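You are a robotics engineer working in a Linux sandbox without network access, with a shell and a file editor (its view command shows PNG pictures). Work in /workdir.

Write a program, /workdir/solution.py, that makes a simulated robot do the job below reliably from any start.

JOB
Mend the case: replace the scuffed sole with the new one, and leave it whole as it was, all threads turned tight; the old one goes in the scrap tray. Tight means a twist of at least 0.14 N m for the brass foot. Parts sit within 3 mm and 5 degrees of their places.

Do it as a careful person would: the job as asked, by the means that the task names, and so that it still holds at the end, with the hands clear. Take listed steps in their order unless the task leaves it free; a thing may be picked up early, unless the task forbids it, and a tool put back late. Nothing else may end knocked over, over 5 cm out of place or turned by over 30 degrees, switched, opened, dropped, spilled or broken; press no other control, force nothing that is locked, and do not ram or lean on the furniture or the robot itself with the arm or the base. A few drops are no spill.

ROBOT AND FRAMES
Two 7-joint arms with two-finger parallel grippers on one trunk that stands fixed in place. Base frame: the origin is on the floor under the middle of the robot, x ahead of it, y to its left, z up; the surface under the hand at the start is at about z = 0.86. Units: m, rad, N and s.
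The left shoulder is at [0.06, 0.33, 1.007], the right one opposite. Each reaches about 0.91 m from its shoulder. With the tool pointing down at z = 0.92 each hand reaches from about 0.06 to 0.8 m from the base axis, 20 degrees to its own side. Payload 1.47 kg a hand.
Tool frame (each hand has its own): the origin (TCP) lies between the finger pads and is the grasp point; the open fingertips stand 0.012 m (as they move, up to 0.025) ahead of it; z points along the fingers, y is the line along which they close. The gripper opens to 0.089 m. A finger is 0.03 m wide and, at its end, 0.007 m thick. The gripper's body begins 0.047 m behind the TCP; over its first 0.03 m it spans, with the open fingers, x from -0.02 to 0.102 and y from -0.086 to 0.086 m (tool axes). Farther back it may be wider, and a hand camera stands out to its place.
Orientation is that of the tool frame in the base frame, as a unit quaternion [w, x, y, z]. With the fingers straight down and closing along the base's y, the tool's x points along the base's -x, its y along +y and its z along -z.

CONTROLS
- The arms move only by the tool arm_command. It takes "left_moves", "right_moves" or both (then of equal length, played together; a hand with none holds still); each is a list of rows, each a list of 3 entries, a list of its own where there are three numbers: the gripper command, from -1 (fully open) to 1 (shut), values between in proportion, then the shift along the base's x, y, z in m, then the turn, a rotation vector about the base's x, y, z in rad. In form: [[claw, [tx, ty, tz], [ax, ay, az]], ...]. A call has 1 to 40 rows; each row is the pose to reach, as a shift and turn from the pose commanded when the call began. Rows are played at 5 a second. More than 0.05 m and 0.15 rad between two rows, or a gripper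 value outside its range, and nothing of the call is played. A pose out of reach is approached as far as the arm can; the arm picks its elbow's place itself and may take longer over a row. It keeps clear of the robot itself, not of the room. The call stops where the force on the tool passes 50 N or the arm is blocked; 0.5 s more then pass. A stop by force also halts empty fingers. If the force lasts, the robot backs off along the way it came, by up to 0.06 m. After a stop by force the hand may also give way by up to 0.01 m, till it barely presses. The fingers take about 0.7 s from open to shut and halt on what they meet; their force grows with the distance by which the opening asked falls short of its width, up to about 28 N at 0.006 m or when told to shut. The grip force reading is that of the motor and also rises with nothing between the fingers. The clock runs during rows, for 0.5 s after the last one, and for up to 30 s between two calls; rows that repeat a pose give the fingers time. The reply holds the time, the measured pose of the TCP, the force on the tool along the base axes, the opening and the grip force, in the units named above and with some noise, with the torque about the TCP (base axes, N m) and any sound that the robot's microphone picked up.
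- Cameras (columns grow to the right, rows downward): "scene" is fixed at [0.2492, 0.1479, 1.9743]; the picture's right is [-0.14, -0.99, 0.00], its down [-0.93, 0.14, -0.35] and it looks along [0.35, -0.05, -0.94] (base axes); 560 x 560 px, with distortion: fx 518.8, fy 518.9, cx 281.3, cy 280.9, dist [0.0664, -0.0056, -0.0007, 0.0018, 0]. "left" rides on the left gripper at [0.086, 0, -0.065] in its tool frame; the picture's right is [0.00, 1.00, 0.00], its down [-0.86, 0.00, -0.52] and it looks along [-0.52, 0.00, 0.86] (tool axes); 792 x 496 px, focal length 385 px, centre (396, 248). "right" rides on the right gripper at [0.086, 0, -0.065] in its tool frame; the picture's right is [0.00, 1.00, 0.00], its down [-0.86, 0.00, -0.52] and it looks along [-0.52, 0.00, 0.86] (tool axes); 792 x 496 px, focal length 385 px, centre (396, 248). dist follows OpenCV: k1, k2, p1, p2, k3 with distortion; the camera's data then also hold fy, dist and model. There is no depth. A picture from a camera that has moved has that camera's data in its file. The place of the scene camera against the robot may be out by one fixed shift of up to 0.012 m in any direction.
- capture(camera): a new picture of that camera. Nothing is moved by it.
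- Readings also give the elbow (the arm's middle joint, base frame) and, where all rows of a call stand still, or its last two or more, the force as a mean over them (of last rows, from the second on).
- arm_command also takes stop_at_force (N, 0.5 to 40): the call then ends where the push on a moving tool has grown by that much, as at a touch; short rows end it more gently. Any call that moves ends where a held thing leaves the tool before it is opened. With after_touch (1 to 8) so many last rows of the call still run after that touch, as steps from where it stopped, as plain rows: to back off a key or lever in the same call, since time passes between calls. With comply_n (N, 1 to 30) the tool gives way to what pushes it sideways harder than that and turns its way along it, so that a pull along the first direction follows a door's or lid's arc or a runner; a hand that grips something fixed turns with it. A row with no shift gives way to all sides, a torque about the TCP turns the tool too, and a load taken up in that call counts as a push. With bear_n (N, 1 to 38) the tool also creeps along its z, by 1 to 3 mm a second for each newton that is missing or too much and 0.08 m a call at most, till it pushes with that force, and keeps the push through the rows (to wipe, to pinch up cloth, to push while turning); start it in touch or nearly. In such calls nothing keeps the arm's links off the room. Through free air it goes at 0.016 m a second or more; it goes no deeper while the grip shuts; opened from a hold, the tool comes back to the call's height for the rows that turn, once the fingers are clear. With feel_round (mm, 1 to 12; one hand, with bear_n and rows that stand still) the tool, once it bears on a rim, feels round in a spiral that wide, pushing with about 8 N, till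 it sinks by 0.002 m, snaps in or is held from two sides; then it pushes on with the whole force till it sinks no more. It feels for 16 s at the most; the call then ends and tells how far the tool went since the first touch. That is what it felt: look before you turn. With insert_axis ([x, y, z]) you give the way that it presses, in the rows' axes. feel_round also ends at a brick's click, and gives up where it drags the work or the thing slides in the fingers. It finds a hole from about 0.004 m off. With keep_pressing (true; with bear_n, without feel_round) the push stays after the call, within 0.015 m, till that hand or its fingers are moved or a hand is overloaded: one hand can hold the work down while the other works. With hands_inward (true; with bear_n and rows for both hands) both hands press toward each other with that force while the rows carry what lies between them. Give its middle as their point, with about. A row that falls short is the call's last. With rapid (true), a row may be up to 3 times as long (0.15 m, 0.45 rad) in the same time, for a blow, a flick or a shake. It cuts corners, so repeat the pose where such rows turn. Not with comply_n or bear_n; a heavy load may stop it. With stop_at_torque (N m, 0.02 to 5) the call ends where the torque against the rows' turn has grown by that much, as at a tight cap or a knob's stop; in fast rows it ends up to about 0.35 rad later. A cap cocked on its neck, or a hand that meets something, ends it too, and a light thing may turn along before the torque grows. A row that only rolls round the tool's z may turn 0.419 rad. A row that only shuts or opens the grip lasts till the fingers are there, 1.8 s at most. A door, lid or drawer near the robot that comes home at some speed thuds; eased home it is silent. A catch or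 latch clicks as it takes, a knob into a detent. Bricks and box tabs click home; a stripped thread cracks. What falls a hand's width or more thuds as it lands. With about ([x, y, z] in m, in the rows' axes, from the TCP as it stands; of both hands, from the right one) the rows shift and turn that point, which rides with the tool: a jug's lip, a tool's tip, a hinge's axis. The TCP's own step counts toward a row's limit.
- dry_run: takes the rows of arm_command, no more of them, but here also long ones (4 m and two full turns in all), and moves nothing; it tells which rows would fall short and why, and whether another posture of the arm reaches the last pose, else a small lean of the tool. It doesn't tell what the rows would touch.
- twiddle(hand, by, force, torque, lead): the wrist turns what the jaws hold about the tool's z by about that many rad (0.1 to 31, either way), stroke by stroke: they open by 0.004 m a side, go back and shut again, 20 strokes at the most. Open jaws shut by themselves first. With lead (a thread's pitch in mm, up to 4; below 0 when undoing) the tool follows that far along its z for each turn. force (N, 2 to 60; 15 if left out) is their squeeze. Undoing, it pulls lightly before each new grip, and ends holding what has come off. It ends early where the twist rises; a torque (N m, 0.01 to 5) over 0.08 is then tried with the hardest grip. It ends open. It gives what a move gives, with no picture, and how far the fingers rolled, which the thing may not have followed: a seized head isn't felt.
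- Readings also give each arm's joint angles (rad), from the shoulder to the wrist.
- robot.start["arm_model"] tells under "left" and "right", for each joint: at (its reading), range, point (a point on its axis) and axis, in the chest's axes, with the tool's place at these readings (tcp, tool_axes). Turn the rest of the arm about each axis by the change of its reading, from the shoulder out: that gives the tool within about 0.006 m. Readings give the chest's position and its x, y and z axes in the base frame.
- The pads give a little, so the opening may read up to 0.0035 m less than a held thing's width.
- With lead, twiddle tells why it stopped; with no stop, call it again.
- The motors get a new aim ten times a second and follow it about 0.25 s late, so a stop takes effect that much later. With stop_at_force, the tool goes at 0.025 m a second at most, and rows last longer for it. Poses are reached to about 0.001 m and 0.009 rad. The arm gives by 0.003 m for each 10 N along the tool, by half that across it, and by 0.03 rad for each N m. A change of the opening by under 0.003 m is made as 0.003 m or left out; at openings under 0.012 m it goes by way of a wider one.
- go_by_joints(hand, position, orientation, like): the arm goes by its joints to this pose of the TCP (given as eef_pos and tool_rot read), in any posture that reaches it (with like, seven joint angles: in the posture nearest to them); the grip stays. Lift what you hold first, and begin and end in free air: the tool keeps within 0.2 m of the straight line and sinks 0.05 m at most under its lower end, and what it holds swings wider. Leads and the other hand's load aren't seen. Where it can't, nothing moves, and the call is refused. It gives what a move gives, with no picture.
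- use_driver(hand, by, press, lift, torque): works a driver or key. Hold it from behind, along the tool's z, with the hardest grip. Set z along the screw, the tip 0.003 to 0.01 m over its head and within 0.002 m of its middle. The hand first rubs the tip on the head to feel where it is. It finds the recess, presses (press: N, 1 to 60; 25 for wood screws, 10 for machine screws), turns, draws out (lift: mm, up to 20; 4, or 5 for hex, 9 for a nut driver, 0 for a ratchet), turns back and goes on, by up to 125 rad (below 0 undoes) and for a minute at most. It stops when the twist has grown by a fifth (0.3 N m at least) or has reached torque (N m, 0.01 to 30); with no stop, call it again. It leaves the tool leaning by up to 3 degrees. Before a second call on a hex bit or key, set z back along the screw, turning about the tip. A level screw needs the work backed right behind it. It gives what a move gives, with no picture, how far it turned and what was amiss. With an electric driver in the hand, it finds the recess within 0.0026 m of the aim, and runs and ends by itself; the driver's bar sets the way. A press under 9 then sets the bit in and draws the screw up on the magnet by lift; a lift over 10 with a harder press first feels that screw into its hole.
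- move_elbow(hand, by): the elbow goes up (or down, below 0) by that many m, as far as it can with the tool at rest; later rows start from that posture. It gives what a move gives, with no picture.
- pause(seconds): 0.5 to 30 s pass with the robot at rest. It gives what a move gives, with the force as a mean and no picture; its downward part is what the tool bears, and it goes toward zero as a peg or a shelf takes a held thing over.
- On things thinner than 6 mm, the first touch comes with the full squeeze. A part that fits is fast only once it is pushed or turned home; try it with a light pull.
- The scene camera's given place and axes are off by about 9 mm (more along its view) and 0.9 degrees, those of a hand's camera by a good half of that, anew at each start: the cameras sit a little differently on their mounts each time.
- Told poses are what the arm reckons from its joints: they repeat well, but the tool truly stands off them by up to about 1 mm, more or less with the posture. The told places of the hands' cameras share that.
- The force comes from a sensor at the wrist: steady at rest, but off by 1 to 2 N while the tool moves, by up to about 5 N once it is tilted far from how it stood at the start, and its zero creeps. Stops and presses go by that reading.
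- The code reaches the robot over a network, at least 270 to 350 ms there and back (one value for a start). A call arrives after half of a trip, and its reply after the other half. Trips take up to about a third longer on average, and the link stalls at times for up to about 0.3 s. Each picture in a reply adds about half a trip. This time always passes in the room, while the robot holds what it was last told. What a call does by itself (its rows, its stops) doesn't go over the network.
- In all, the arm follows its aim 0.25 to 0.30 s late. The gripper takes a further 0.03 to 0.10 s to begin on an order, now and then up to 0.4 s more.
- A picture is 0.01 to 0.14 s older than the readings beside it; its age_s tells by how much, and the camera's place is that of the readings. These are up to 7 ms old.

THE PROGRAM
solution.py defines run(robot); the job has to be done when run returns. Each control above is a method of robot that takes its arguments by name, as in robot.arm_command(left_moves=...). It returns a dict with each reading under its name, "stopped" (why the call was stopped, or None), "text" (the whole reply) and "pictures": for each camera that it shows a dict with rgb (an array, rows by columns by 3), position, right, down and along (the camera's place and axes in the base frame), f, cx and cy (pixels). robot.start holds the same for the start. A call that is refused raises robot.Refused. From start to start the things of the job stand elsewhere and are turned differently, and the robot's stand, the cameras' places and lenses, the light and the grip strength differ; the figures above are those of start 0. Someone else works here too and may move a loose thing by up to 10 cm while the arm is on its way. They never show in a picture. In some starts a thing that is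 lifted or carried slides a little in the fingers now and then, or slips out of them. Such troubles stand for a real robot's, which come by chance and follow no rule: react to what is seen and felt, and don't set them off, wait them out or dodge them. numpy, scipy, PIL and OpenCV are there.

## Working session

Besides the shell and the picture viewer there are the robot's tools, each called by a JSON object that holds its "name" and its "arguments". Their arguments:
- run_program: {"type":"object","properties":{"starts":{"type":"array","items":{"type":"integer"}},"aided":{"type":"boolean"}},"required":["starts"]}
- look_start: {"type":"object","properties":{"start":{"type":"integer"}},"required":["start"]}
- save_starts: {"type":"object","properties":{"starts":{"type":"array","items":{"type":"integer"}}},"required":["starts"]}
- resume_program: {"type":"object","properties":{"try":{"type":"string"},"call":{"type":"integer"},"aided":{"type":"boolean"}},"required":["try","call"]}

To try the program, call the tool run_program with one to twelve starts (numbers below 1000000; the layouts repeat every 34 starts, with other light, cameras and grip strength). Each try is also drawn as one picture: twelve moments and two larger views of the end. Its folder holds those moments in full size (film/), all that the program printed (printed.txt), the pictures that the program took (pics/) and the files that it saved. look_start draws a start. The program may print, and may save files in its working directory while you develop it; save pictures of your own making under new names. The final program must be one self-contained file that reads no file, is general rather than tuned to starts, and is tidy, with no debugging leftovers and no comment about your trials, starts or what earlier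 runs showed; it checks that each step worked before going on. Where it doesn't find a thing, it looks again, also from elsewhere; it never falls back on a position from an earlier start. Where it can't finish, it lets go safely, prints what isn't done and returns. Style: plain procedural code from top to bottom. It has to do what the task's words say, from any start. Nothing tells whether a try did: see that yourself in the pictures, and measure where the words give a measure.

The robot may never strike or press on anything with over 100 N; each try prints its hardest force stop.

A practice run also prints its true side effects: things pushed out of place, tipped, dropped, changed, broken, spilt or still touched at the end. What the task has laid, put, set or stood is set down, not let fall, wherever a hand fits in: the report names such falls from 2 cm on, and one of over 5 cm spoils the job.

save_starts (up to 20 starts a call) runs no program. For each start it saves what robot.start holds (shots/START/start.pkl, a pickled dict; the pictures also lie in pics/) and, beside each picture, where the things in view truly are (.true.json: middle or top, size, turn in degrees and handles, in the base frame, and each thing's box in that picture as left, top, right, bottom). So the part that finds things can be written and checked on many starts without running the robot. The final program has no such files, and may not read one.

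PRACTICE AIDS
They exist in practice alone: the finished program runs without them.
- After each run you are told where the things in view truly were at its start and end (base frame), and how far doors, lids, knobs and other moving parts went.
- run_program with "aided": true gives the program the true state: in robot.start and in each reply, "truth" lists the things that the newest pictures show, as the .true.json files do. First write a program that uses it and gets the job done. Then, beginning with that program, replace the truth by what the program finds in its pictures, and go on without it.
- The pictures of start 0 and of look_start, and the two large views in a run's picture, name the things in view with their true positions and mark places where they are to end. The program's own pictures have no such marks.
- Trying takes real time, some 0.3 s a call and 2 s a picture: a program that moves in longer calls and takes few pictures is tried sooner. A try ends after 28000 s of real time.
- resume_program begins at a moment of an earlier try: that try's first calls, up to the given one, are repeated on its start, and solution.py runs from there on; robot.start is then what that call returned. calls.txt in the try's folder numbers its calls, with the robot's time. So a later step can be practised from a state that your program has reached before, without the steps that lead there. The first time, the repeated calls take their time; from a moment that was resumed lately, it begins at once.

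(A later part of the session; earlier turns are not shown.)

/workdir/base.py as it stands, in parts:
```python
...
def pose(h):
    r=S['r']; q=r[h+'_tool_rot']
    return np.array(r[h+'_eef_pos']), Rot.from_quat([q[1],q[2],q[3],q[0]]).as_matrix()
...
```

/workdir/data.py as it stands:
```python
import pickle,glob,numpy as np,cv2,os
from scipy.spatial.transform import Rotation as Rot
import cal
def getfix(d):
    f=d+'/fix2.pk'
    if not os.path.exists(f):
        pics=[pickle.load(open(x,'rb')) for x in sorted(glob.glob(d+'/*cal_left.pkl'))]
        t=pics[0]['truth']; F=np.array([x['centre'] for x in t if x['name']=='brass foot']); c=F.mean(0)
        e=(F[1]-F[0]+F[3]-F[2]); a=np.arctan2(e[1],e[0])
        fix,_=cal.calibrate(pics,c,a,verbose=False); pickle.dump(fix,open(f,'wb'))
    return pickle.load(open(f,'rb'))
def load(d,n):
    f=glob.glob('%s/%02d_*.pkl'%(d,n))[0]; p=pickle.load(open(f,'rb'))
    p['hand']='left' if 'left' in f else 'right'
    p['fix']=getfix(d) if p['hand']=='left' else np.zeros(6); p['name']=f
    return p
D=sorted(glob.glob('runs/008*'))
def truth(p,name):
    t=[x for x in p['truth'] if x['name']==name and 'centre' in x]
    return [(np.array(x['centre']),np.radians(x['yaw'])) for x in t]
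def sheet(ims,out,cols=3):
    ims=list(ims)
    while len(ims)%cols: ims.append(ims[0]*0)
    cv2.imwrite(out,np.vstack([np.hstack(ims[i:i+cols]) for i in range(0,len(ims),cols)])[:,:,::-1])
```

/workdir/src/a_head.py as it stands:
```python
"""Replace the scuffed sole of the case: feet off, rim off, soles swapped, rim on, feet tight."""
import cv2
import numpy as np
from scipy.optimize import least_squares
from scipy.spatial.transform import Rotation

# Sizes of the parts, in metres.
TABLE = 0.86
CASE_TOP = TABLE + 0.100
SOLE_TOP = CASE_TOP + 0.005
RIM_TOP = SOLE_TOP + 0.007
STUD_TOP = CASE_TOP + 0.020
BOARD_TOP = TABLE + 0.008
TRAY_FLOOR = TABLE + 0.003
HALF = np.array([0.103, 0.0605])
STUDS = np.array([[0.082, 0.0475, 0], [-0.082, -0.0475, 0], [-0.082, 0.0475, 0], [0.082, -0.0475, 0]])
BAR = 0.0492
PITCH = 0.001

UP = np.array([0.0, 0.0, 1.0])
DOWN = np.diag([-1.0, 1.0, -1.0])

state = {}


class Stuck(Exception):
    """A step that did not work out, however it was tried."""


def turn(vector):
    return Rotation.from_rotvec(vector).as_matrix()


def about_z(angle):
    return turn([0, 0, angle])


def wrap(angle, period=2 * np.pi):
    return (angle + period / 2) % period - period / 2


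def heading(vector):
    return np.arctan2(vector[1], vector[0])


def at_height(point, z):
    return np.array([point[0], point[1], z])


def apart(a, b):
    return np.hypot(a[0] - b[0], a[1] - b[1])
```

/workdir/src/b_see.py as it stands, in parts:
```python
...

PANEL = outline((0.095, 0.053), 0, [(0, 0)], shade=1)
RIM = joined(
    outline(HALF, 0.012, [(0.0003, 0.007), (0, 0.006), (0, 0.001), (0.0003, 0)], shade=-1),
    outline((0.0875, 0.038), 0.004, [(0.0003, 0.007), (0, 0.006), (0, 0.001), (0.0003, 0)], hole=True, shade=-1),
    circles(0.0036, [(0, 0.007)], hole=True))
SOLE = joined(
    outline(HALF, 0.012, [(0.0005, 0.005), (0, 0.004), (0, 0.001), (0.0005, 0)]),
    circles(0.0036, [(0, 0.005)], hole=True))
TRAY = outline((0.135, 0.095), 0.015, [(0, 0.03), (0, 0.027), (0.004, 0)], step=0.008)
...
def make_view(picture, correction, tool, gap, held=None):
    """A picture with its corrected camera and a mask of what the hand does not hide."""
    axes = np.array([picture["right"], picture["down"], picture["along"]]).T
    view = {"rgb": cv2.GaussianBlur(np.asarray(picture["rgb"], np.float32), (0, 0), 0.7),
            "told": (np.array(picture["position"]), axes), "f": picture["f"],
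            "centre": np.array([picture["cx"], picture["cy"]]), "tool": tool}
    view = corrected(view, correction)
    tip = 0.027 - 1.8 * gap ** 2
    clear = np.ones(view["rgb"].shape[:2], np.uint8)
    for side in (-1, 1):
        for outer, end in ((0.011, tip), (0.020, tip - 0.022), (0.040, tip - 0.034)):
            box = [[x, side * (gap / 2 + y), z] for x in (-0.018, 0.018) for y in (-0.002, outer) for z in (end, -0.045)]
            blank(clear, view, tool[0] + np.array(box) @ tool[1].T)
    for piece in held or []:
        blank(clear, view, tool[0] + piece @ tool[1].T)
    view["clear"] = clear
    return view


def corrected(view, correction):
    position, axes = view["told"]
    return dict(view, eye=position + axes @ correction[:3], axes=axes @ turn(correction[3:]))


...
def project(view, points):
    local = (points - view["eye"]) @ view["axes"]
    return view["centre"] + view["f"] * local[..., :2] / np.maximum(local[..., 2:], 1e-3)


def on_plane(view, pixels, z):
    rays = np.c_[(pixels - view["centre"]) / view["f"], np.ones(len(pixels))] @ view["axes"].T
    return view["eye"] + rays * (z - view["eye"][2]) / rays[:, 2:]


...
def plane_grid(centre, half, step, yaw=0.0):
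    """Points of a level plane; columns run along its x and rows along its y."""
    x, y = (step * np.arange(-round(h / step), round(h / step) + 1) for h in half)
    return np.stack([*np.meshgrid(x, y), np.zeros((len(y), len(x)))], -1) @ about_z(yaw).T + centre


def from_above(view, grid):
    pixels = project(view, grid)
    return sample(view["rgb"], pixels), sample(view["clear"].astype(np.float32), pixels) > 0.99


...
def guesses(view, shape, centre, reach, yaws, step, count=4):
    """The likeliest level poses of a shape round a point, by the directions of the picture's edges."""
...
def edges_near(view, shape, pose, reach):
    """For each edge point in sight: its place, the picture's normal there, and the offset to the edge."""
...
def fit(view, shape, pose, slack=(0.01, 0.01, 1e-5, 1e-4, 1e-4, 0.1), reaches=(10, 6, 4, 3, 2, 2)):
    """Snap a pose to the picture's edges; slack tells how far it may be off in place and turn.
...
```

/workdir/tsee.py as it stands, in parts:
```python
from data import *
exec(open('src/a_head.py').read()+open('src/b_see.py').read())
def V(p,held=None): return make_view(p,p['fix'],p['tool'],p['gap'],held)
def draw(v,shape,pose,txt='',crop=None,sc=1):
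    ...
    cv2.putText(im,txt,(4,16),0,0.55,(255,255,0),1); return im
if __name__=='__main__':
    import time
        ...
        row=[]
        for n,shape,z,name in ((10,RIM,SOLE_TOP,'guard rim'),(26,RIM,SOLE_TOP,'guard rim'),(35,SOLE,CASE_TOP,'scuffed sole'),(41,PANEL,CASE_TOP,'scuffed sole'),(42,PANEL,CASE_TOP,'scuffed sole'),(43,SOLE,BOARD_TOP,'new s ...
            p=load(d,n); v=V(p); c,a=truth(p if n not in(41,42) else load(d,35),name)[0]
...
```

View /workdir/pics/a.png

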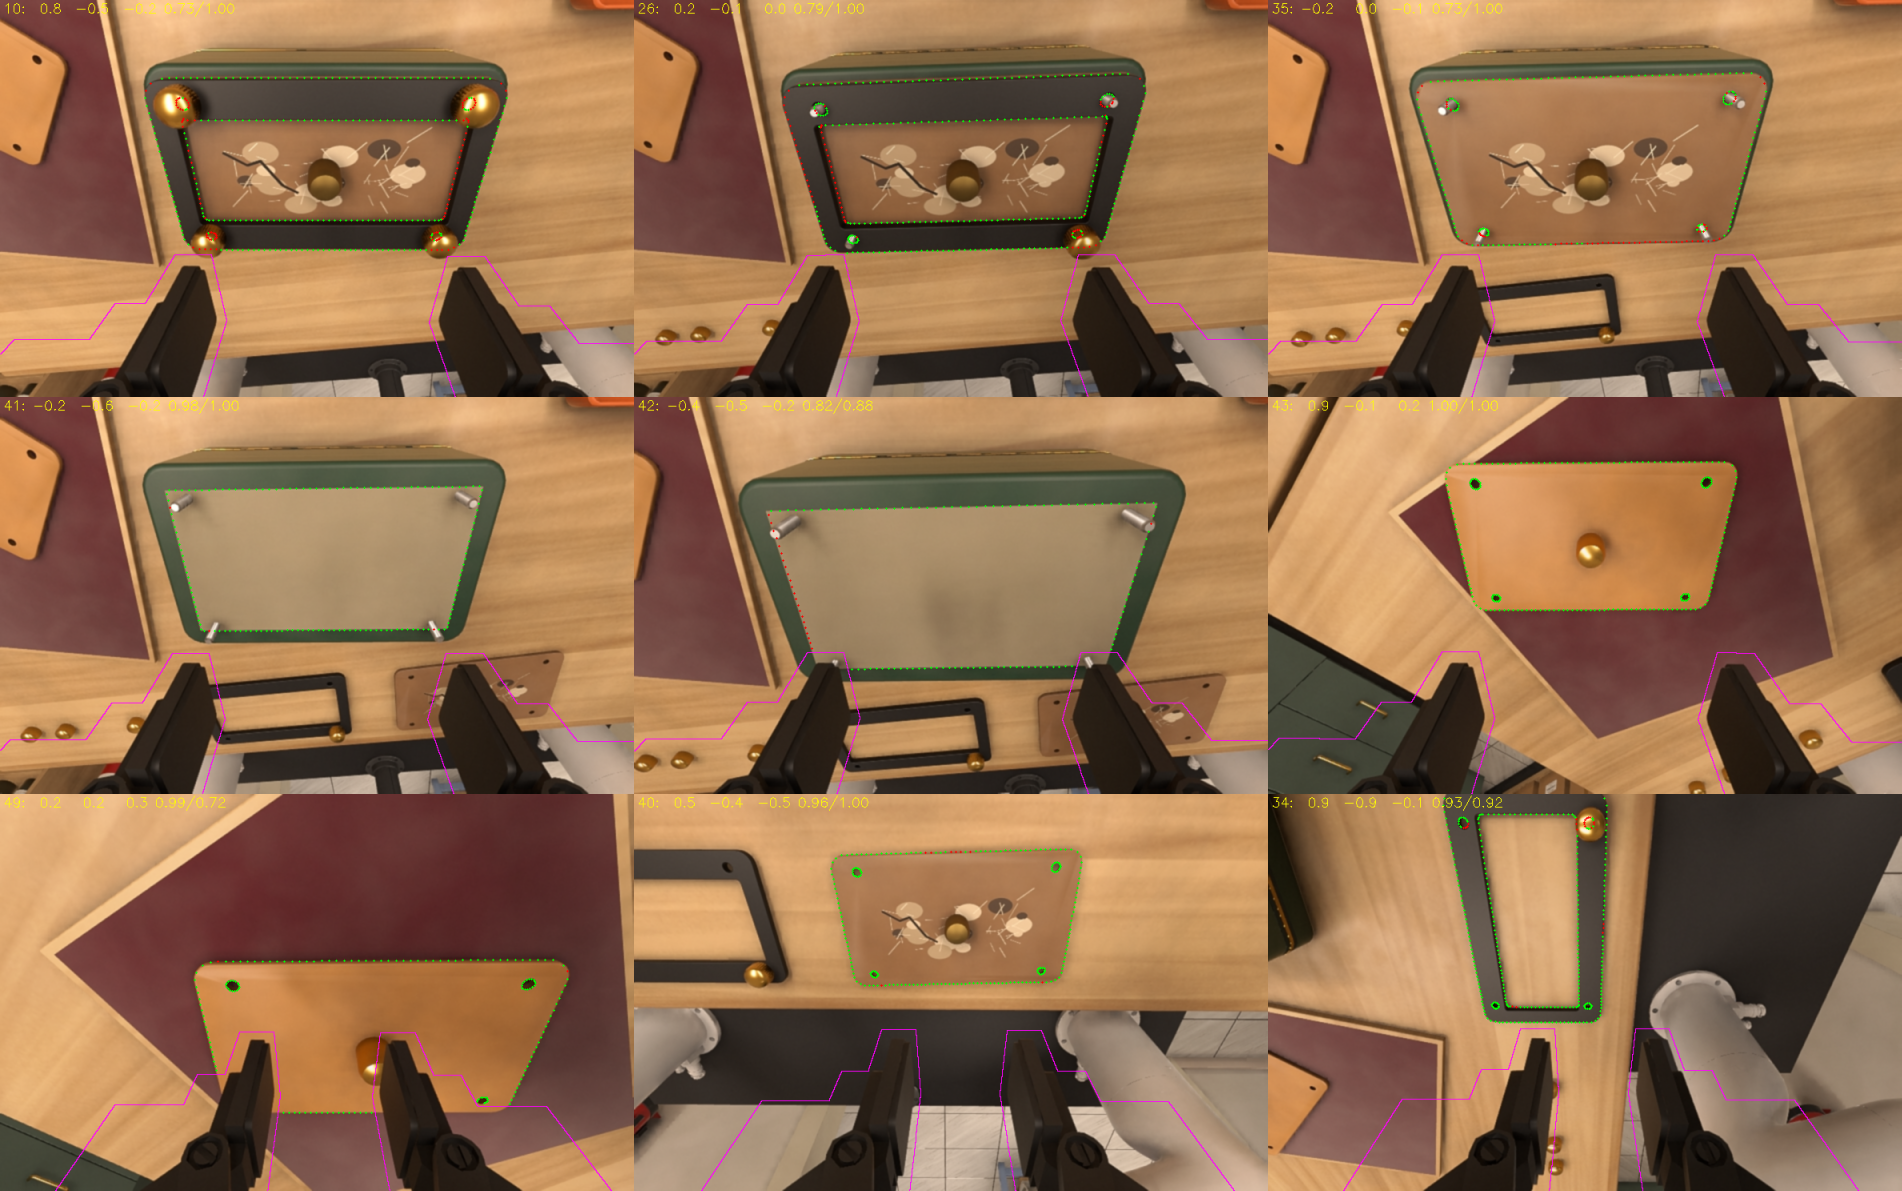

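```bash
cd /workdir && cat > tres.py <<'E'
from tsee import *
def sides(v,shape,pose):
    pts,n,off,found,ins=edges_near(v,shape,pose,5)
    out=shape['out']@pose[1].T
    rate=((project(v,pts+1e-4*out)-project(v,pts))*n).sum(1)/0.1
    mm=off/rate; loc=shape['cut'][:,0]; o=out@v['tool'][1]; res=[]
    inner=(shape['out']*loc).sum(1)<0
    for ii in (False,True):
      for ax,s in ((0,1),(0,-1),(1,1),(1,-1)):
        m=found&(o[:,ax]*s*(-1 if ii else 1)>0.97)&(inner==ii)&(np.abs(shape['out']).max(1)>0.9999)
        if ((inner==ii)&(np.abs(shape['out']).max(1)>0.9999)).any(): res.append('%5.2f'%np.median(mm[m]) if m.any() else '  -  ')
    return ' '.join(res)
if __name__=='__main__':
  for n,shape,z,name in ((10,RIM,SOLE_TOP,'guard rim'),(34,RIM,TABLE,'guard rim'),(35,SOLE,CASE_TOP,'scuffed sole'),(41,PANEL,CASE_TOP,'scuffed sole'),(42,PANEL,CASE_TOP,'scuffed sole'),(49,SOLE,BOARD_TOP,'new sole')):
    print(n)
    for d in D:
        p=load(d,n); v=V(p); c,a=truth(p if n not in(41,42) else load(d,35),name)[0]
        f=fit(v,shape,(at_height(c,z),about_z(a)),reaches=(6,5,5,5))
        print('   ',sides(v,shape,f[0]))
E
python tres.py
```

```text
10
    -0.05 -0.85 -0.39 -0.44  0.17  0.33 -0.19 -0.27
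     0.06 -0.34  0.08  0.06  0.17 -0.11 -0.80 -0.71
    -0.07 -0.73 -0.49 -0.35  0.16  0.33 -0.15 -0.31
    -0.13 -0.77 -0.43 -0.71 -0.01  0.23 -0.08 -0.11
    -0.01 -0.37 -0.05 -0.01 -0.01 -0.15 -0.69 -0.69
     0.01 -0.28 -0.02 -0.02 -0.00 -0.07 -0.57 -0.77
34
      -   -0.36  0.03 -0.07  0.06 -0.41  0.22  0.08
      -    0.07  0.36  0.12 -0.22 -0.93  0.03 -0.05
      -   -0.20  0.05 -0.07  0.02 -0.51  0.22  0.08
      -   -0.56 -0.06 -0.29  0.14 -0.48  0.31  0.15
      -   -0.27  0.34  0.08   -   -0.65 -0.03 -0.14
      -   -0.15  0.37  0.05   -   -0.49  0.01 -0.11
35
     0.11  0.29 -0.64 -0.27
     0.05  1.05  0.29  0.35
     0.05  0.17  0.00  1.54
     0.03  0.07 -0.32 -0.54
     0.02  1.65  0.44  0.46
     0.01  1.45  0.53  0.22
41
    -0.03 -1.41 -0.36 -0.40
    -0.09 -0.47  0.31  0.44
    -0.03 -1.48 -0.32 -0.53
    -0.04 -1.17 -0.46 -0.38
    -0.05 -0.21  0.11  1.19
    -0.07 -0.48  0.40  0.31
42
    -0.01 -1.54 -0.74 -0.25
    -0.05 -0.42  0.29  0.67
    -0.01 -1.54 -0.09 -0.82
    -0.02 -1.33 -1.21 -0.04
    -0.04 -0.36  0.07  0.95
    -0.04 -0.54  0.24  0.30
49
    -0.06 -0.85 -0.67 -0.53
    -0.04 -0.03  0.12  0.34
    -0.13 -0.72 -0.81 -0.37
      -     -     -     -  
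     0.01  0.33  0.47  0.13
    -0.07  0.21  0.39  0.15
```

```bash
cd /workdir && sed -i 's/^DOWN = .*/DOWN = np.diag([1.0, -1.0, -1.0])/' src/a_head.py && python - <<'E'
s=open('src/b_see.py').read()
s=s.replace("((0.011, tip), (0.020, tip - 0.022), (0.040, tip - 0.034))","((0.010, tip), (0.016, tip - 0.024), (0.028, tip - 0.042))")
s=s.replace("for x in (-0.018, 0.018) for y in (-0.002, outer)","for x in (-0.017, 0.017) for y in (-0.002, outer)")
s=s.replace("(0.095, 0.053)","(0.0951, 0.0526)")
s+='''def locate(view, shape, centre, reach, yaws=None, accept=None):
    """The level pose of a shape near a point and its score, or (None, 0) if it is not seen there."""
    yaws = np.radians(np.arange(0, 180, 3)) if yaws is None else yaws
    best = None, 0
    for guess in guesses(view, shape, centre, reach, yaws, 0.002 if reach < 0.2 else 0.003):
        pose, on_edge, in_sight = fit(view, shape, guess)
        if on_edge > 0.5 and in_sight > 0.4 and on_edge * in_sight > best[1] and (not accept or accept(view, pose)):
            best = pose, on_edge * in_sight
    return best


def scuff_correction(views, pose):
    """How the camera sits on its mount, from where the views agree on the old sole's scuff marks."""
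    step, patch = 0.0004, 16
    grid = plane_grid(at_height(pose[0], SOLE_TOP), (0.115, 0.07), step, heading(pose[1][:, 0]))
    local = abs((grid - pose[0]) @ pose[1])
    inside = ((local[..., 0] < 0.07) & (local[..., 0] > 0.021) & (local[..., 1] < 0.028)).astype(np.uint8)
    correction = np.zeros(6)
    for reach in (55, 8, 4):
        views = [corrected(view, correction) for view in views]
        images = [cv2.GaussianBlur(from_above(view, grid)[0].mean(-1), (0, 0), 0.8) for view in views]
        marks = cv2.goodFeaturesToTrack(images[0], 60, 0.02, 8, mask=inside, blockSize=9)
        sightings = []
        for mark, (x, y) in enumerate([] if marks is None else marks.reshape(-1, 2).astype(int)):
            template = images[0][y - patch:y + patch + 1, x - patch:x + patch + 1]
            for number, image in enumerate(images):
                wide = patch + reach
                match = cv2.matchTemplate(image[y - wide:y + wide + 1, x - wide:x + wide + 1], template,
                                          cv2.TM_CCOEFF_NORMED)
                row, column = np.unravel_index(match.argmax(), match.shape)
                if match[row, column] > 0.8 and 0 < min(row, column) and max(row, column) < 2 * reach:
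                    shift = [index - reach + 0.5 * (a - c) / min(a + c - 2 * b, -1e-6) for index, (a, b, c) in
                             ((column, match[row, column - 1:column + 2]), (row, match[row - 1:row + 2, column]))]
                    point = grid[y, x] + step * pose[1][:, :2] @ shift
                    sightings.append((mark, number, *project(views[number], point)))
        if len(sightings) < 10 * len(views):
            return None
        sightings = np.array(sightings)
        mark, number = sightings[:, :2].astype(int).T

        def disagreement(trial):
            points = np.zeros((len(sightings), 3))
            for n, view in enumerate(views):
                points[number == n] = on_plane(corrected(view, trial), sightings[number == n, 2:], SOLE_TOP)
            means = np.stack([np.bincount(mark, p) / np.maximum(np.bincount(mark), 1) for p in points.T], 1)
            return np.r_[(points - means[mark])[:, :2].ravel() / 0.0003, trial[:3] / 0.005, trial[3:] / 0.01]

        result = least_squares(disagreement, correction, loss="cauchy", x_scale=0.001)
        correction = result.x
    agreed = np.bincount(number, abs(result.fun[:-6]).reshape(-1, 2).max(1) < 2, len(views))
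    return correction if agreed.min() >= 5 else None


'''
open('src/b_see.py','w').write(s)
E
cat > src/c_move.py <<'E'
# ---------------------------------------------------------------- moving
# A hand "faces" the way that its camera stands out; its roll is mid-range facing away from the shoulder.

SHOULDER = {"left": np.array([0.06, 0.33, 1.007]), "right": np.array([0.06, -0.33, 1.007])}
WRIST_BACK = 0.286
WRIST_REACH = 0.70
OPEN = 0.089
SHUT = 0.0
TRAVEL = TABLE + 0.19


def call(name, **arguments):
    reply = getattr(state["robot"], name)(**arguments)
    if "left_eef_pos" in reply:
        state["reading"] = reply
    return reply


def reading(hand, name):
    return np.array(state["reading"][f"{hand}_{name}"])


def tool(hand):
    return reading(hand, "eef_pos"), Rotation.from_quat(np.roll(reading(hand, "tool_rot"), -1)).as_matrix()


def outward(hand, place):
    return heading(place - SHOULDER[hand])


def facing_out(hand, place, facing):
    """Of a direction and its opposite, the one that points more away from the shoulder."""
    return outward(hand, place) + wrap(facing - outward(hand, place), np.pi)


def tool_axes(facing, lean=(0, 0, 0)):
    return turn(lean) @ about_z(facing) @ DOWN


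def facing_and_lean(axes):
    sine = np.cross(-UP, axes[:, 2])
    lean = sine / np.sinc(np.arcsin(np.linalg.norm(sine)) / np.pi)
    return heading((turn(-lean) @ axes)[:, 0]), lean


def within_reach(hand, place, axes):
    """These axes, leant outward as far as the arm needs it to reach the place."""
    across = about_z(outward(hand, place))[:, 1]
    for lean in np.arange(0, 0.7, 0.02):
        leant = turn(-lean * across) @ axes
        if np.linalg.norm(place - WRIST_BACK * leant[:, 2] - SHOULDER[hand]) <= WRIST_REACH:
            break
    return leant


def play(hand, steps, gap=None, **options):
    """Play (shift, turn) rows with one hand, at this opening or at the last one."""
    if gap is not None:
        state["gap"][hand] = gap
    claw = float(np.clip(1 - 2 * state["gap"][hand] / OPEN, -1, 1))
    rows = [[claw, [float(v) for v in shift], [float(v) for v in rotation]] for shift, rotation in steps]
    return call("arm_command", **{f"{hand}_moves": rows}, **options)


def move(hand, place, axes=None, gap=None, step=0.04, turn_step=0.13, **options):
    """Go straight to a pose, turning the way round that the wrist's roll allows."""
    here, here_axes = tool(hand)
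    facing, lean = facing_and_lean(here_axes)
    new_facing, new_lean = facing_and_lean(here_axes if axes is None else axes)
    swing = wrap(new_facing - facing)
    roll = reading(hand, "joint angles")[6] * (1 if hand == "left" else -1)
    roll += swing - wrap(outward(hand, place) - outward(hand, here))
    swing += wrap(roll) - roll
    count = int(max(np.linalg.norm(place - here) / step, (abs(swing) + np.linalg.norm(new_lean - lean)) / turn_step)) + 1
    steps = []
    for s in np.arange(1, min(count, 39) + 1) / count:
        between = tool_axes(facing + s * swing, lean + s * (new_lean - lean))
        steps.append((s * (place - here), Rotation.from_matrix(between @ here_axes.T).as_rotvec()))
    reply = play(hand, steps + steps[-1:], gap, **options)
    if count > 39 and not reply["stopped"]:
        return move(hand, place, axes, gap, step, turn_step, **options)
    return reply


def fly(hand, place, axes, gap=None):
    """Move through free air, leaning where the place is far; briskly with an empty hand."""
    pace = {} if state["gap"][hand] == SHUT else {"step": 0.08, "turn_step": 0.33, "rapid": True}
    for _ in range(2):
        move(hand, place, within_reach(hand, place, axes), gap, **pace)
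        if np.linalg.norm(tool(hand)[0] - place) < 0.01:
            return
    raise Stuck(f"the {hand} hand did not get to {np.round(place, 2)}")


def travel(hand, place, axes, gap=None):
    """Go to a place over the top of everything on the table."""
    here, here_axes = tool(hand)
    if here[2] < TRAVEL - 0.015:
        fly(hand, at_height(here, TRAVEL), here_axes)
    fly(hand, at_height(place, max(place[2], TRAVEL)), axes, gap)
    if place[2] < TRAVEL:
        fly(hand, place, axes)


def look(hand, held=None):
    picture = call("capture", camera=hand)["pictures"][hand]
    return make_view(picture, state["correction"][hand], tool(hand), reading(hand, "finger_gap"), held)


E
cat > src/dbg.py <<'E'


# ---- practice only
import pickle as _pk, time as _tm
_log = open("log.txt", "w", buffering=1)
_n = [0]
def note(*a):
    print("    ", *a, file=_log)
_call = call
def call(name, **k):
    t = _tm.time()
    r = _call(name, **k)
    _n[0] += 1
    if "truth" in r: state["truth"] = r["truth"]
    if name != "capture" and "left_eef_pos" in r:
        h = k.get("hand") or ("left" if "left_moves" in k else "right" if "right_moves" in k else "left")
        p, R = tool(h); f, l = facing_and_lean(R)
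        rows = k.get(h + "_moves")
        txt = "|".join(x for x in r["text"].split("\n") if x and not x.startswith(("left_", "right_", "chest", "clock", "stopped", "truth")))
        print("#%d t=%.1f %s %s %s%s -> p=%s f=%.2f l=%.2f F=%s T=%s gap=%.4f gf=%.0f j7=%.2f %s %s" % (_n[0], r["clock"], h[0], name if not rows else "%dr" % len(rows),
              "" if not rows else "[%.2f %s %s]" % (rows[-1][0], np.round(np.array(rows[-1][1]) * 1000, 1), np.round(np.degrees(rows[-1][2]), 1)),
              {a: b for a, b in k.items() if "moves" not in a and a != "hand"} or "", np.round(p * 1000, 1), np.degrees(f), np.degrees(np.linalg.norm(l)),
              r[h + "_ft_force"], r[h + "_torque"], r[h + "_finger_gap"], r[h + "_grasp_force"], r[h + "_joint angles"][6], r["stopped"] or "", txt[:300]), file=_log)
    return r
_look = look
def look(hand, held=None):
    import sys
    v = _look(hand, held)
    who = "<".join(sys._getframe(i).f_code.co_name for i in (1, 2))
    _pk.dump({"hand": hand, "tool": v["tool"], "gap": float(reading(hand, "finger_gap")), "fix": state["correction"][hand], "held": held, "who": who,
              "truth": state.get("truth")}, open("v%03d.pk" % _n[0], "wb"))
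    print("#%d look %s %s" % (_n[0], hand, who), file=_log)
    return v
E
cat > src/x_collect.py <<'E'
def survey():
    views = []
    for hand, place, facing in (("left", (0.24, 0.30, 1.26), np.pi + 0.3), ("right", (0.24, -0.10, 1.26), np.pi),
                                ("right", (0.48, -0.12, 1.20), np.pi), ("left", (0.50, 0.36, 1.21), np.pi + 0.3)):
        fly(hand, np.array(place), tool_axes(facing), OPEN)
        views.append(look(hand))
    return views


def calibrate(pose):
    views = []
    for height, roll, aside in ((0.085, -2.2, 0.03), (0.15, -2.2, 0), (0.085, -0.75, -0.03), (0.055, 0, 0),
                                (0.085, 0.75, 0.03), (0.085, 2.2, -0.03)):
        axes = tool_axes(outward("left", pose[0]) + roll)
        fly("left", at_height(pose[0], SOLE_TOP + height) + aside * axes[:, 1], axes, OPEN)
        views.append(look("left"))
    return scuff_correction(views, pose)


def run(robot):
    state.update(robot=robot, reading=robot.start, gap={"left": OPEN, "right": OPEN},
                 correction={"left": np.zeros(6), "right": np.zeros(6)})
    seen = {x["name"]: x for x in robot.start["truth"] if "centre" in x}
    for view in survey():
        pass
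    seen.update({x["name"]: x for x in state["truth"] if "centre" in x})
    def true(name):
        seen.update({x["name"]: x for x in state["truth"] if "centre" in x})
        return np.array(seen[name]["centre"]), about_z(np.radians(seen[name]["yaw"]))
    p, R = true("scrap tray")
    fly("right", at_height(p, 1.1), tool_axes(facing_out("right", p, heading(R[:, 1])))); look("right")
    fly("right", np.array([0.3, -0.45, 1.15]), tool_axes(0))
    p, R = true("guard rim")
    fly("left", at_height(p, 1.09), tool_axes(facing_out("left", p, heading(R[:, 1])))); look("left")
    p, R = true("guard rim")
    c = calibrate((p, R))
    note("fix", c)
    print(None if c is None else np.round(c * 1000, 1))
    if c is not None: state["correction"]["left"] = c
    fly("left", at_height(p, 1.07), tool_axes(facing_out("left", p, heading(R[:, 1])))); look("left")
    p, R = true("new sole")
    travel("left", at_height(p, 1.0), tool_axes(facing_out("left", p, heading(R[:, 1])))); look("left")
    p, R = true("new sole")
    fly("left", at_height(p, 0.945), tool_axes(outward("left", p)), 0.04); look("left")
E
cat src/a_head.py src/b_see.py src/c_move.py src/x_collect.py src/dbg.py > solution.py && python -c "import solution" && rm -f log.txt
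```

```text
(no output)
```

{"name": "run_program", "arguments": {"starts": [0,32], "aided": true}}

```text
start 0: the program ran to its end; ended at 42 s after 32 calls; force stops 0; side effects: none; picture: runs/009_start0/film.png
truly, at the start (base frame, m): green vanity case middle [0.544, 0.034, 0.92], turned -104.0 degrees; new sole middle [0.565, 0.451, 0.882], turned -112.0 degrees; guard rim middle [0.549, 0.033, 0.968], turned -104.0 degrees; brass foot middle [0.522, 0.124, 0.98], turned -104.0 degrees; brass foot middle [0.483, -0.035, 0.98], turned -104.0 degrees; brass foot middle [0.615, 0.101, 0.98], turned -104.0 degrees; brass foot middle [0.575, -0.058, 0.98], turned -104.0 degrees; scuffed sole middle [0.549, 0.033, 0.974], turned -104.0 degrees; scrap tray top [0.605, -0.282, 0.863], turned -102.0 degrees; repair board middle [0.529, 0.373, 0.864], turned -81.0 degrees
truly, at the end (base frame, m): green vanity case middle [0.544, 0.034, 0.92], turned -104.0 degrees; new sole middle [0.565, 0.451, 0.882], turned -112.0 degrees; guard rim middle [0.549, 0.033, 0.968], turned -104.0 degrees; brass foot middle [0.522, 0.124, 0.98], turned -104.0 degrees; brass foot middle [0.483, -0.035, 0.98], turned -104.0 degrees; brass foot middle [0.615, 0.101, 0.98], turned -104.0 degrees; brass foot middle [0.575, -0.058, 0.98], turned -104.0 degrees; scuffed sole middle [0.549, 0.033, 0.974], turned -104.0 degrees; scrap tray top [0.605, -0.282, 0.863], turned -102.0 degrees; repair board middle [0.529, 0.373, 0.864], turned -81.0 degrees; scrap tray middle [0.605, -0.282, 0.875], turned -102.0 degrees
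[-0.  -1.5 -0.4  2.1 -5.1  8.6]

start 32: the program ran to its end; ended at 48 s after 32 calls; force stops 0; side effects: none; picture: runs/009_start32/film.png
truly, at the start (base frame, m): green vanity case middle [0.572, 0.095, 0.92], turned -93.0 degrees; new sole middle [0.83, 0.462, 0.882], turned 144.0 degrees; guard rim middle [0.576, 0.095, 0.968], turned -93.0 degrees; brass foot middle [0.533, 0.179, 0.98], turned -93.0 degrees; brass foot middle [0.524, 0.016, 0.98], turned -93.0 degrees; brass foot middle [0.628, 0.175, 0.98], turned -93.0 degrees; brass foot middle [0.619, 0.011, 0.98], turned -93.0 degrees; scuffed sole middle [0.576, 0.095, 0.974], turned -93.0 degrees; scrap tray top [0.757, -0.202, 0.863], turned -62.0 degrees
truly, at the end (base frame, m): green vanity case middle [0.572, 0.095, 0.92], turned -93.0 degrees; new sole middle [0.83, 0.462, 0.882], turned 144.0 degrees; guard rim middle [0.576, 0.095, 0.968], turned -93.0 degrees; brass foot middle [0.533, 0.179, 0.98], turned -93.0 degrees; brass foot middle [0.524, 0.016, 0.98], turned -93.0 degrees; brass foot middle [0.628, 0.175, 0.98], turned -93.0 degrees; brass foot middle [0.619, 0.011, 0.98], turned -93.0 degrees; scuffed sole middle [0.576, 0.095, 0.974], turned -93.0 degrees; scrap tray top [0.757, -0.202, 0.863], turned -62.0 degrees; repair board middle [0.664, 0.418, 0.864], turned -88.0 degrees; repair leaflet middle [1.07, 0.091, 0.993], turned -78.0 degrees
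[ 0.4  0.5  2.3 -1.8 -1.4  5.4]
```

```bash
cd /workdir && grep -v look runs/009_start32/log.txt | cut -c1-260
```

```text
#1 t=4.8 l 20r [-1.00 [ -99.  -317.3  100.2] [-0.1  0.1 17.1]]{'rapid': True} -> p=[ 240.1  299.5 1260. ] f=-162.98 l=0.11 F=[0.0, 0.0, -0.1] T=[0.01, 0.0, 0.0] gap=0.0888 gf=0 j7=-2.14  left joints allow a turn about the tool's z of: [2.094, -6.283]
#3 t=7.0 r 4r [-1.00 [-120.8   52.9  115.8] [-0.1  0.1  0.1]]{'rapid': True} -> p=[ 239.7 -100.1 1260.3] f=179.89 l=0.16 F=[0.0, -0.1, 0.0] T=[0.01, -0.01, 0.01] gap=0.0888 gf=0 j7=-2.15  right joints allow a turn about the tool's z of: [6.283, -1.047]
#5 t=9.4 r 5r [-1.00 [240.3 -19.9 -60.3] [-0.1  0.1  0.1]]{'rapid': True} -> p=[ 480.4 -119.8 1199.6] f=180.00 l=0.41 F=[-0.2, 0.3, -0.2] T=[-0.02, -0.02, 0.01] gap=0.0888 gf=0 j7=-2.72  right joints allow a turn about the tool's z of: [5.76, -0.349]
#7 t=11.9 l 5r [-1.00 [259.8  60.2 -50. ] [0.  0.  0.1]]{'rapid': True} -> p=[ 500.   360.6 1209.8] f=-162.86 l=0.34 F=[0.0, -0.1, 0.0] T=[0.02, -0.02, -0.01] gap=0.0888 gf=0 j7=-2.73  left joints allow a turn about the tool's z of: [0.873, -5.934]
#9 t=15.6 r 11r [-1.00 [276.5 -82.  -99.7] [  30.9   -2.2 -149.3]]{'rapid': True} -> p=[ 757. -202. 1100.] f=28.10 l=22.54 F=[0.4, 0.2, 0.3] T=[-0.01, 0.08, -0.01] gap=0.0888 gf=0 j7=-0.55  right joints allow a turn about the tool's z of: [3.665, -2.618]
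#11 t=18.7 r 8r [-1.00 [-457. -248.   50.] [  1.4  22.7 -27.7]]{'rapid': True} -> p=[ 299.1 -450.  1150.1] f=0.23 l=0.49 F=[0.1, 0.0, -0.1] T=[0.01, 0.01, 0.0] gap=0.0888 gf=0 j7=0.17  right joints allow a turn about the tool's z of: [5.061, -4.189]
#12 t=21.8 l 10r [-1.00 [  75.6 -264.8 -120.2] [ -0.   -0.2 159.9]]{'rapid': True} -> p=[ 575.9   95.1 1090. ] f=-2.64 l=0.16 F=[0.1, 0.1, 0.1] T=[-0.01, 0.01, 0.0] gap=0.0888 gf=0 j7=0.61  left joints allow a turn about the tool's z of: [4.014, -2.443]
#14 t=24.9 l 9r [-1.00 [-14.7  26.  -40. ] [-2.000e-01  1.000e-01 -1.479e+02]]{'rapid': True} -> p=[ 560.7  121.2 1050.1] f=-150.93 l=0.26 F=[-0.4, 0.3, 0.0] T=[-0.04, -0.06, -0.01] gap=0.0888 gf=0 j7=-1.74  left joints allow a turn about the tool's z of: [1.3
#16 t=26.9 l 2r [-1.00 [ 15.3 -26.2  64.9] [ 0.2 -0.2  0.4]]{'rapid': True} -> p=[ 576.4   95.2 1115.3] f=-150.34 l=0.23 F=[0.0, 0.0, 0.0] T=[0.0, 0.0, 0.01] gap=0.0888 gf=0 j7=-1.79  left joints allow a turn about the tool's z of: [1.396, -5.061]
#18 t=29.5 l 6r [-1.00 [ 27.3  11.3 -65.3] [-0.2  0.1 82.9]]{'rapid': True} -> p=[ 604.   106.7 1049.7] f=-67.57 l=0.11 F=[0.0, 0.0, 0.1] T=[0.01, -0.01, 0.0] gap=0.0888 gf=0 j7=-0.43  left joints allow a turn about the tool's z of: [2.793, -3.665]
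#20 t=31.7 l 4r [-1.00 [-28.  -11.7 -29.7] [-0.  -0.1 43.1]]{'rapid': True} -> p=[ 575.7   94.4 1019.6] f=-24.49 l=0.11 F=[-0.2, -0.3, 0.5] T=[0.05, -0.03, 0.0] gap=0.0888 gf=0 j7=0.32  left joints allow a turn about the tool's z of: [3.665, -2.793]
#22 t=33.9 l 4r [-1.00 [  9.8 -27.9  30.4] [-0.   0.1 43. ]]{'rapid': True} -> p=[ 585.8   66.3 1049.9] f=18.53 l=0.16 F=[-0.1, -0.1, 0.0] T=[0.01, -0.01, 0.0] gap=0.0888 gf=0 j7=1.07  left joints allow a turn about the tool's z of: [4.363, -1.92]
#24 t=36.5 l 6r [-1.00 [-39.2  22.7   0.1] [ 0.2  0.  83. ]]{'rapid': True} -> p=[ 546.6   88.9 1050.3] f=101.77 l=0.26 F=[-0.1, -0.1, 0.0] T=[0.02, -0.01, 0.0] gap=0.0888 gf=0 j7=2.45  left joints allow a turn about the tool's z of: [5.934, -0.698]
     fix [ 0.00044754  0.00053011  0.00227792 -0.00184412 -0.00141177  0.005431  ]
#26 t=39.9 l 7r [-1.00 [29.4  6.1 19.7] [-1.000e-01  3.000e-01 -1.048e+02]]{'rapid': True} -> p=[ 575.8   95.2 1070.1] f=-3.44 l=0.11 F=[-0.2, 0.0, 0.1] T=[-0.01, -0.03, 0.0] gap=0.0888 gf=0 j7=0.73  left joints allow a turn about the tool's z of: [4.014, -2.4
#28 t=43.4 l 7r [-1.00 [254.2 366.8 -20.1] [-10.4 -30.4  56. ]]{'rapid': True} -> p=[ 830.2  461.7 1050. ] f=54.14 l=30.59 F=[0.8, 0.3, 0.9] T=[-0.05, 0.17, 0.0] gap=0.0888 gf=0 j7=1.07  left joints allow a turn about the tool's z of: [4.189, -2.094]
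#29 t=45.5 l 2r [-1.00 [ -0.2   0.3 -50. ] [-0.5  3.  -0.1]]{'rapid': True} -> p=[830.1 462.1 999.1] f=54.29 l=27.71 F=[0.6, 0.3, 0.8] T=[-0.03, 0.14, -0.01] gap=0.0888 gf=0 j7=1.09  left joints allow a turn about the tool's z of: [4.189, -2.094]
#31 t=47.7 l 4r [0.10 [ -0.1  -0.1 -54.1] [ 17.8   7.7 -40.3]]{'rapid': True} -> p=[829.7 462.6 945.1] f=9.48 l=22.56 F=[0.5, 0.1, 0.8] T=[-0.02, 0.13, 0.01] gap=0.0396 gf=0 j7=0.30  left joints allow a turn about the tool's z of: [3.316, -2.793]
```

```bash
cd /workdir && cat >> data.py <<'E'
import json
def load2(d,n):
    m=pickle.load(open('%s/v%03d.pk'%(d,n),'rb')); b='%s/pics/%03d_%s'%(d,n,m['hand'])
    p=json.load(open(b+'.json')); p['rgb']=cv2.imread(b+'.png')[:,:,::-1].copy(); p.update(m); p['name']=b
    return p
def looks(d,who=''):
    o=[]
    for f in sorted(glob.glob(d+'/v*.pk')):
        if who in pickle.load(open(f,'rb'))['who']: o.append(int(os.path.basename(f)[1:-3]))
    return o
E
sed -i "s/def V(p,held=None): return make_view(p,p\['fix'\],p\['tool'\],p\['gap'\],held)/def V(p,held=None): return make_view(p,p['fix'],p['tool'],p['gap'],held or p.get('held'))/" tsee.py
python - <<'E'
from tres import *
out=[]
for d in sorted(glob.glob('runs/009*')):
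    L=looks(d); fix=load2(d,L[-1])['fix']
    for n in L[5:]:
        p=load2(d,n); p['fix']=fix; v=V(p)
        shape,z,name=(RIM,SOLE_TOP,'guard rim') if n<L[-2] else (SOLE,BOARD_TOP,'new sole')
        c,a=truth(p,name)[0]
        f=fit(v,shape,(at_height(c,z),about_z(a)),reaches=(6,5,5,5))
        print(n,np.round(1000*f[0][0][:2],1),'%.2f'%np.degrees(heading(f[0][1][:,0])),'%.2f'%f[1],sides(v,shape,f[0]))
    p=load2(d,L[4]); v=V(p); c,a=truth(p,'scrap tray')[0]; f=fit(v,TRAY,(at_height(c,TABLE),about_z(a))); print(f[1:],sides(v,TRAY,f[0])); out.append(draw(v,TRAY,f[0]))
    out.append(draw(V(load2(d,L[-1])),None,None))
sheet(out,'pics/a.png',2)
E
```

```text
Traceback (most recent call last):
  File "<stdin>", line 4, in <module>
  File "/workdir/data.py", line 28, in load2
    p=json.load(open(b+'.json')); p['rgb']=cv2.imread(b+'.png')[:,:,::-1].copy(); p.update(m); p['name']=b
                ~~~~^^^^^^^^^^^
FileNotFoundError: [Errno 2] No such file or directory: 'runs/009_start0/pics/032_left.json'
```

View /workdir/pics/a.png

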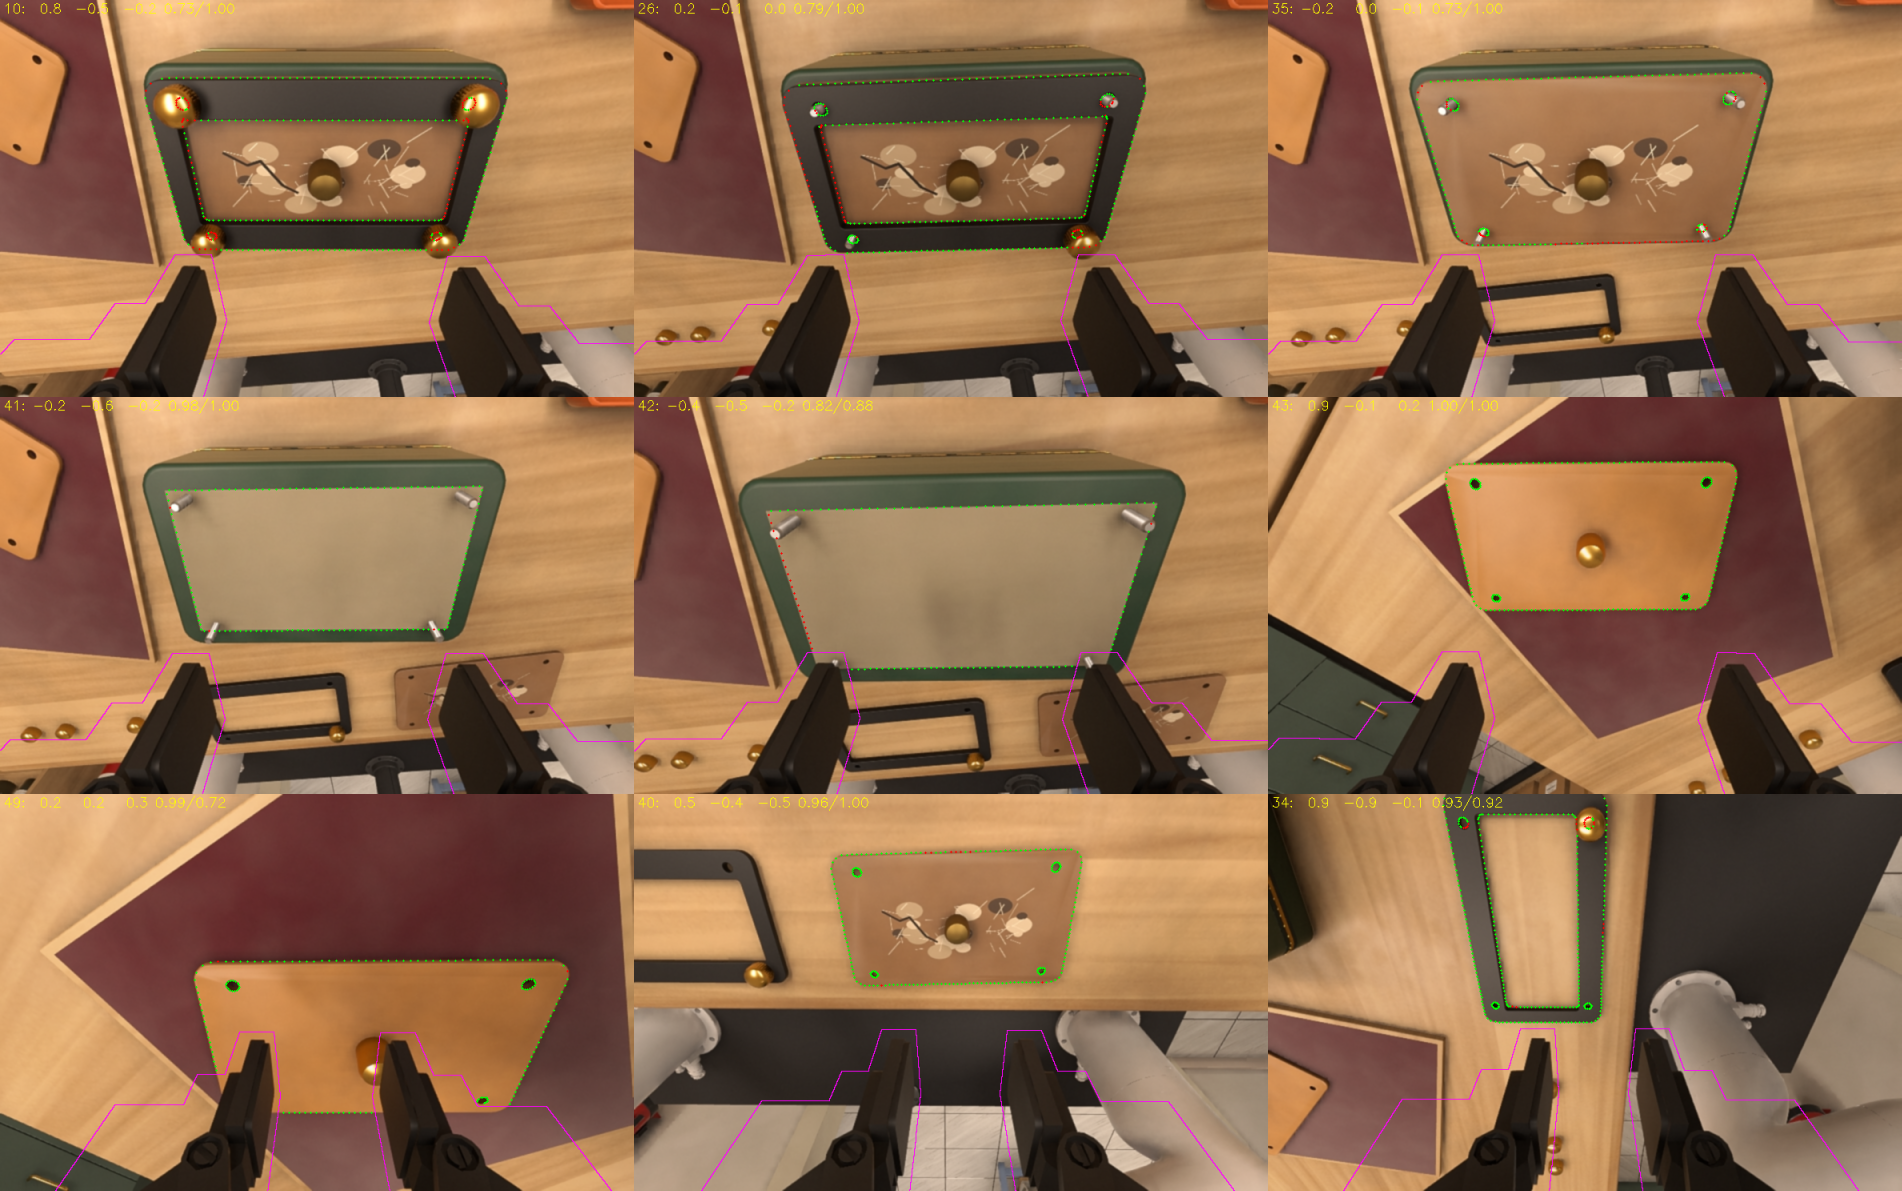

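```bash
cd /workdir && ls runs/009_start0/pics | grep png | tr '\n' ' '; python - <<'E'
s=open('data.py').read()
s=s.replace("b='%s/pics/%03d_%s'%(d,n,m['hand'])","k=sorted(int(os.path.basename(f)[1:-3]) for f in glob.glob(d+'/v*.pk')).index(n); b=sorted(f for f in glob.glob(d+'/pics/*.png') if '/000_' not in f)[k][:-4]")
open('data.py','w').write(s)
E
cat > t2.py <<'E'
from tres import *
out=[]
for d in sorted(glob.glob('runs/009*')):
    L=looks(d); fix=load2(d,L[-1])['fix']
    for n in L[5:]:
        p=load2(d,n); p['fix']=fix; v=V(p)
        shape,z,name=(RIM,SOLE_TOP,'guard rim') if n<L[-2] else (SOLE,BOARD_TOP,'new sole')
        c,a=truth(p,name)[0]
        f=fit(v,shape,(at_height(c,z),about_z(a)),reaches=(6,5,5,5))
        print(n,np.round(1000*f[0][0][:2],1),'%.2f'%np.degrees(heading(f[0][1][:,0])),'%.2f'%f[1],sides(v,shape,f[0]))
    p=load2(d,L[4]); v=V(p); c,a=truth(p,'scrap tray')[0]; f=fit(v,TRAY,(at_height(c,TABLE),about_z(a))); print(f[1:],sides(v,TRAY,f[0])); out.append(draw(v,TRAY,f[0]))
    out.append(draw(V(load2(d,L[-1])),None,None))
sheet([cv2.resize(o,None,fx=.7,fy=.7,interpolation=cv2.INTER_AREA) for o in out],'pics/a.png',2)
E
python t2.py
```

```text
000_left.png 000_right.png 000_scene.png 002_left.png 004_right.png 007_right.png 009_left.png 012_right.png 016_left.png 018_left.png 020_left.png 023_left.png 025_left.png 028_left.png 030_left.png 033_left.png 036_left.png 039_left.png 13 [548.7  33.2] -104.03 0.82 -0.06 -0.57 -0.23 -0.22 -0.02 -0.04 -0.54 -0.53
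15 [548.8  33.2] -104.10 0.71   -     -     -     -     -     -     -     -  
17 [548.7  33.2] -104.07 0.81   -     -     -     -     -     -     -     -  
19 [548.7  33.3] -104.06 0.80   -     -     -     -     -     -     -     -  
21 [548.7  33.2] -104.04 0.73   -     -     -     -     -     -     -     -  
23 [548.9  33.1] -104.06 0.75   -     -     -     -     -     -     -     -  
25 [548.7  34. ] -104.07 0.68   -     -     -     -     -     -     -     -  
27 [548.7  33.4] -104.04 0.78 -0.00 -0.64 -0.26 -0.15  0.01 -0.06 -0.57 -0.66
30 [565.1 451. ] -112.05 1.00 -0.12 -0.23  0.04 -0.16
32 [565.2 451.1] -112.07 1.00   -     -     -     -  
(np.float64(0.6931818181818182), np.float64(0.7586206896551724)) -0.00 -0.03 -0.06  3.23
13 [576.5  94.8] -92.98 0.80 -0.09 -0.52 -0.42 -0.20 -0.03  0.00 -0.32 -0.58
15 [576.7  95. ] -93.04 0.65   -     -     -     -     -     -     -     -  
17 [576.7  95. ] -92.98 0.70   -     -     -     -     -     -     -     -  
19 [576.6  95.1] -92.99 0.80   -     -     -     -     -     -     -     -  
21 [576.7  95.1] -92.98 0.71   -     -     -     -     -     -     -     -  
23 [576.8  94.8] -93.00 0.76   -     -     -     -     -     -     -     -  
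25 [576.6  95.7] -92.99 0.73   -     -     -     -     -     -     -     -  
27 [576.7  95.1] -92.98 0.80 -0.06 -0.66 -0.42 -0.31 -0.00  0.04 -0.37 -0.50
30 [827.6 463.3] 143.99 0.56   -     -     -     -  
32 [827.5 463.1] 143.74 0.53   -     -     -     -  
(np.float64(0.49514563106796117), np.float64(0.8879310344827587))   -     -   -0.01   -  
```

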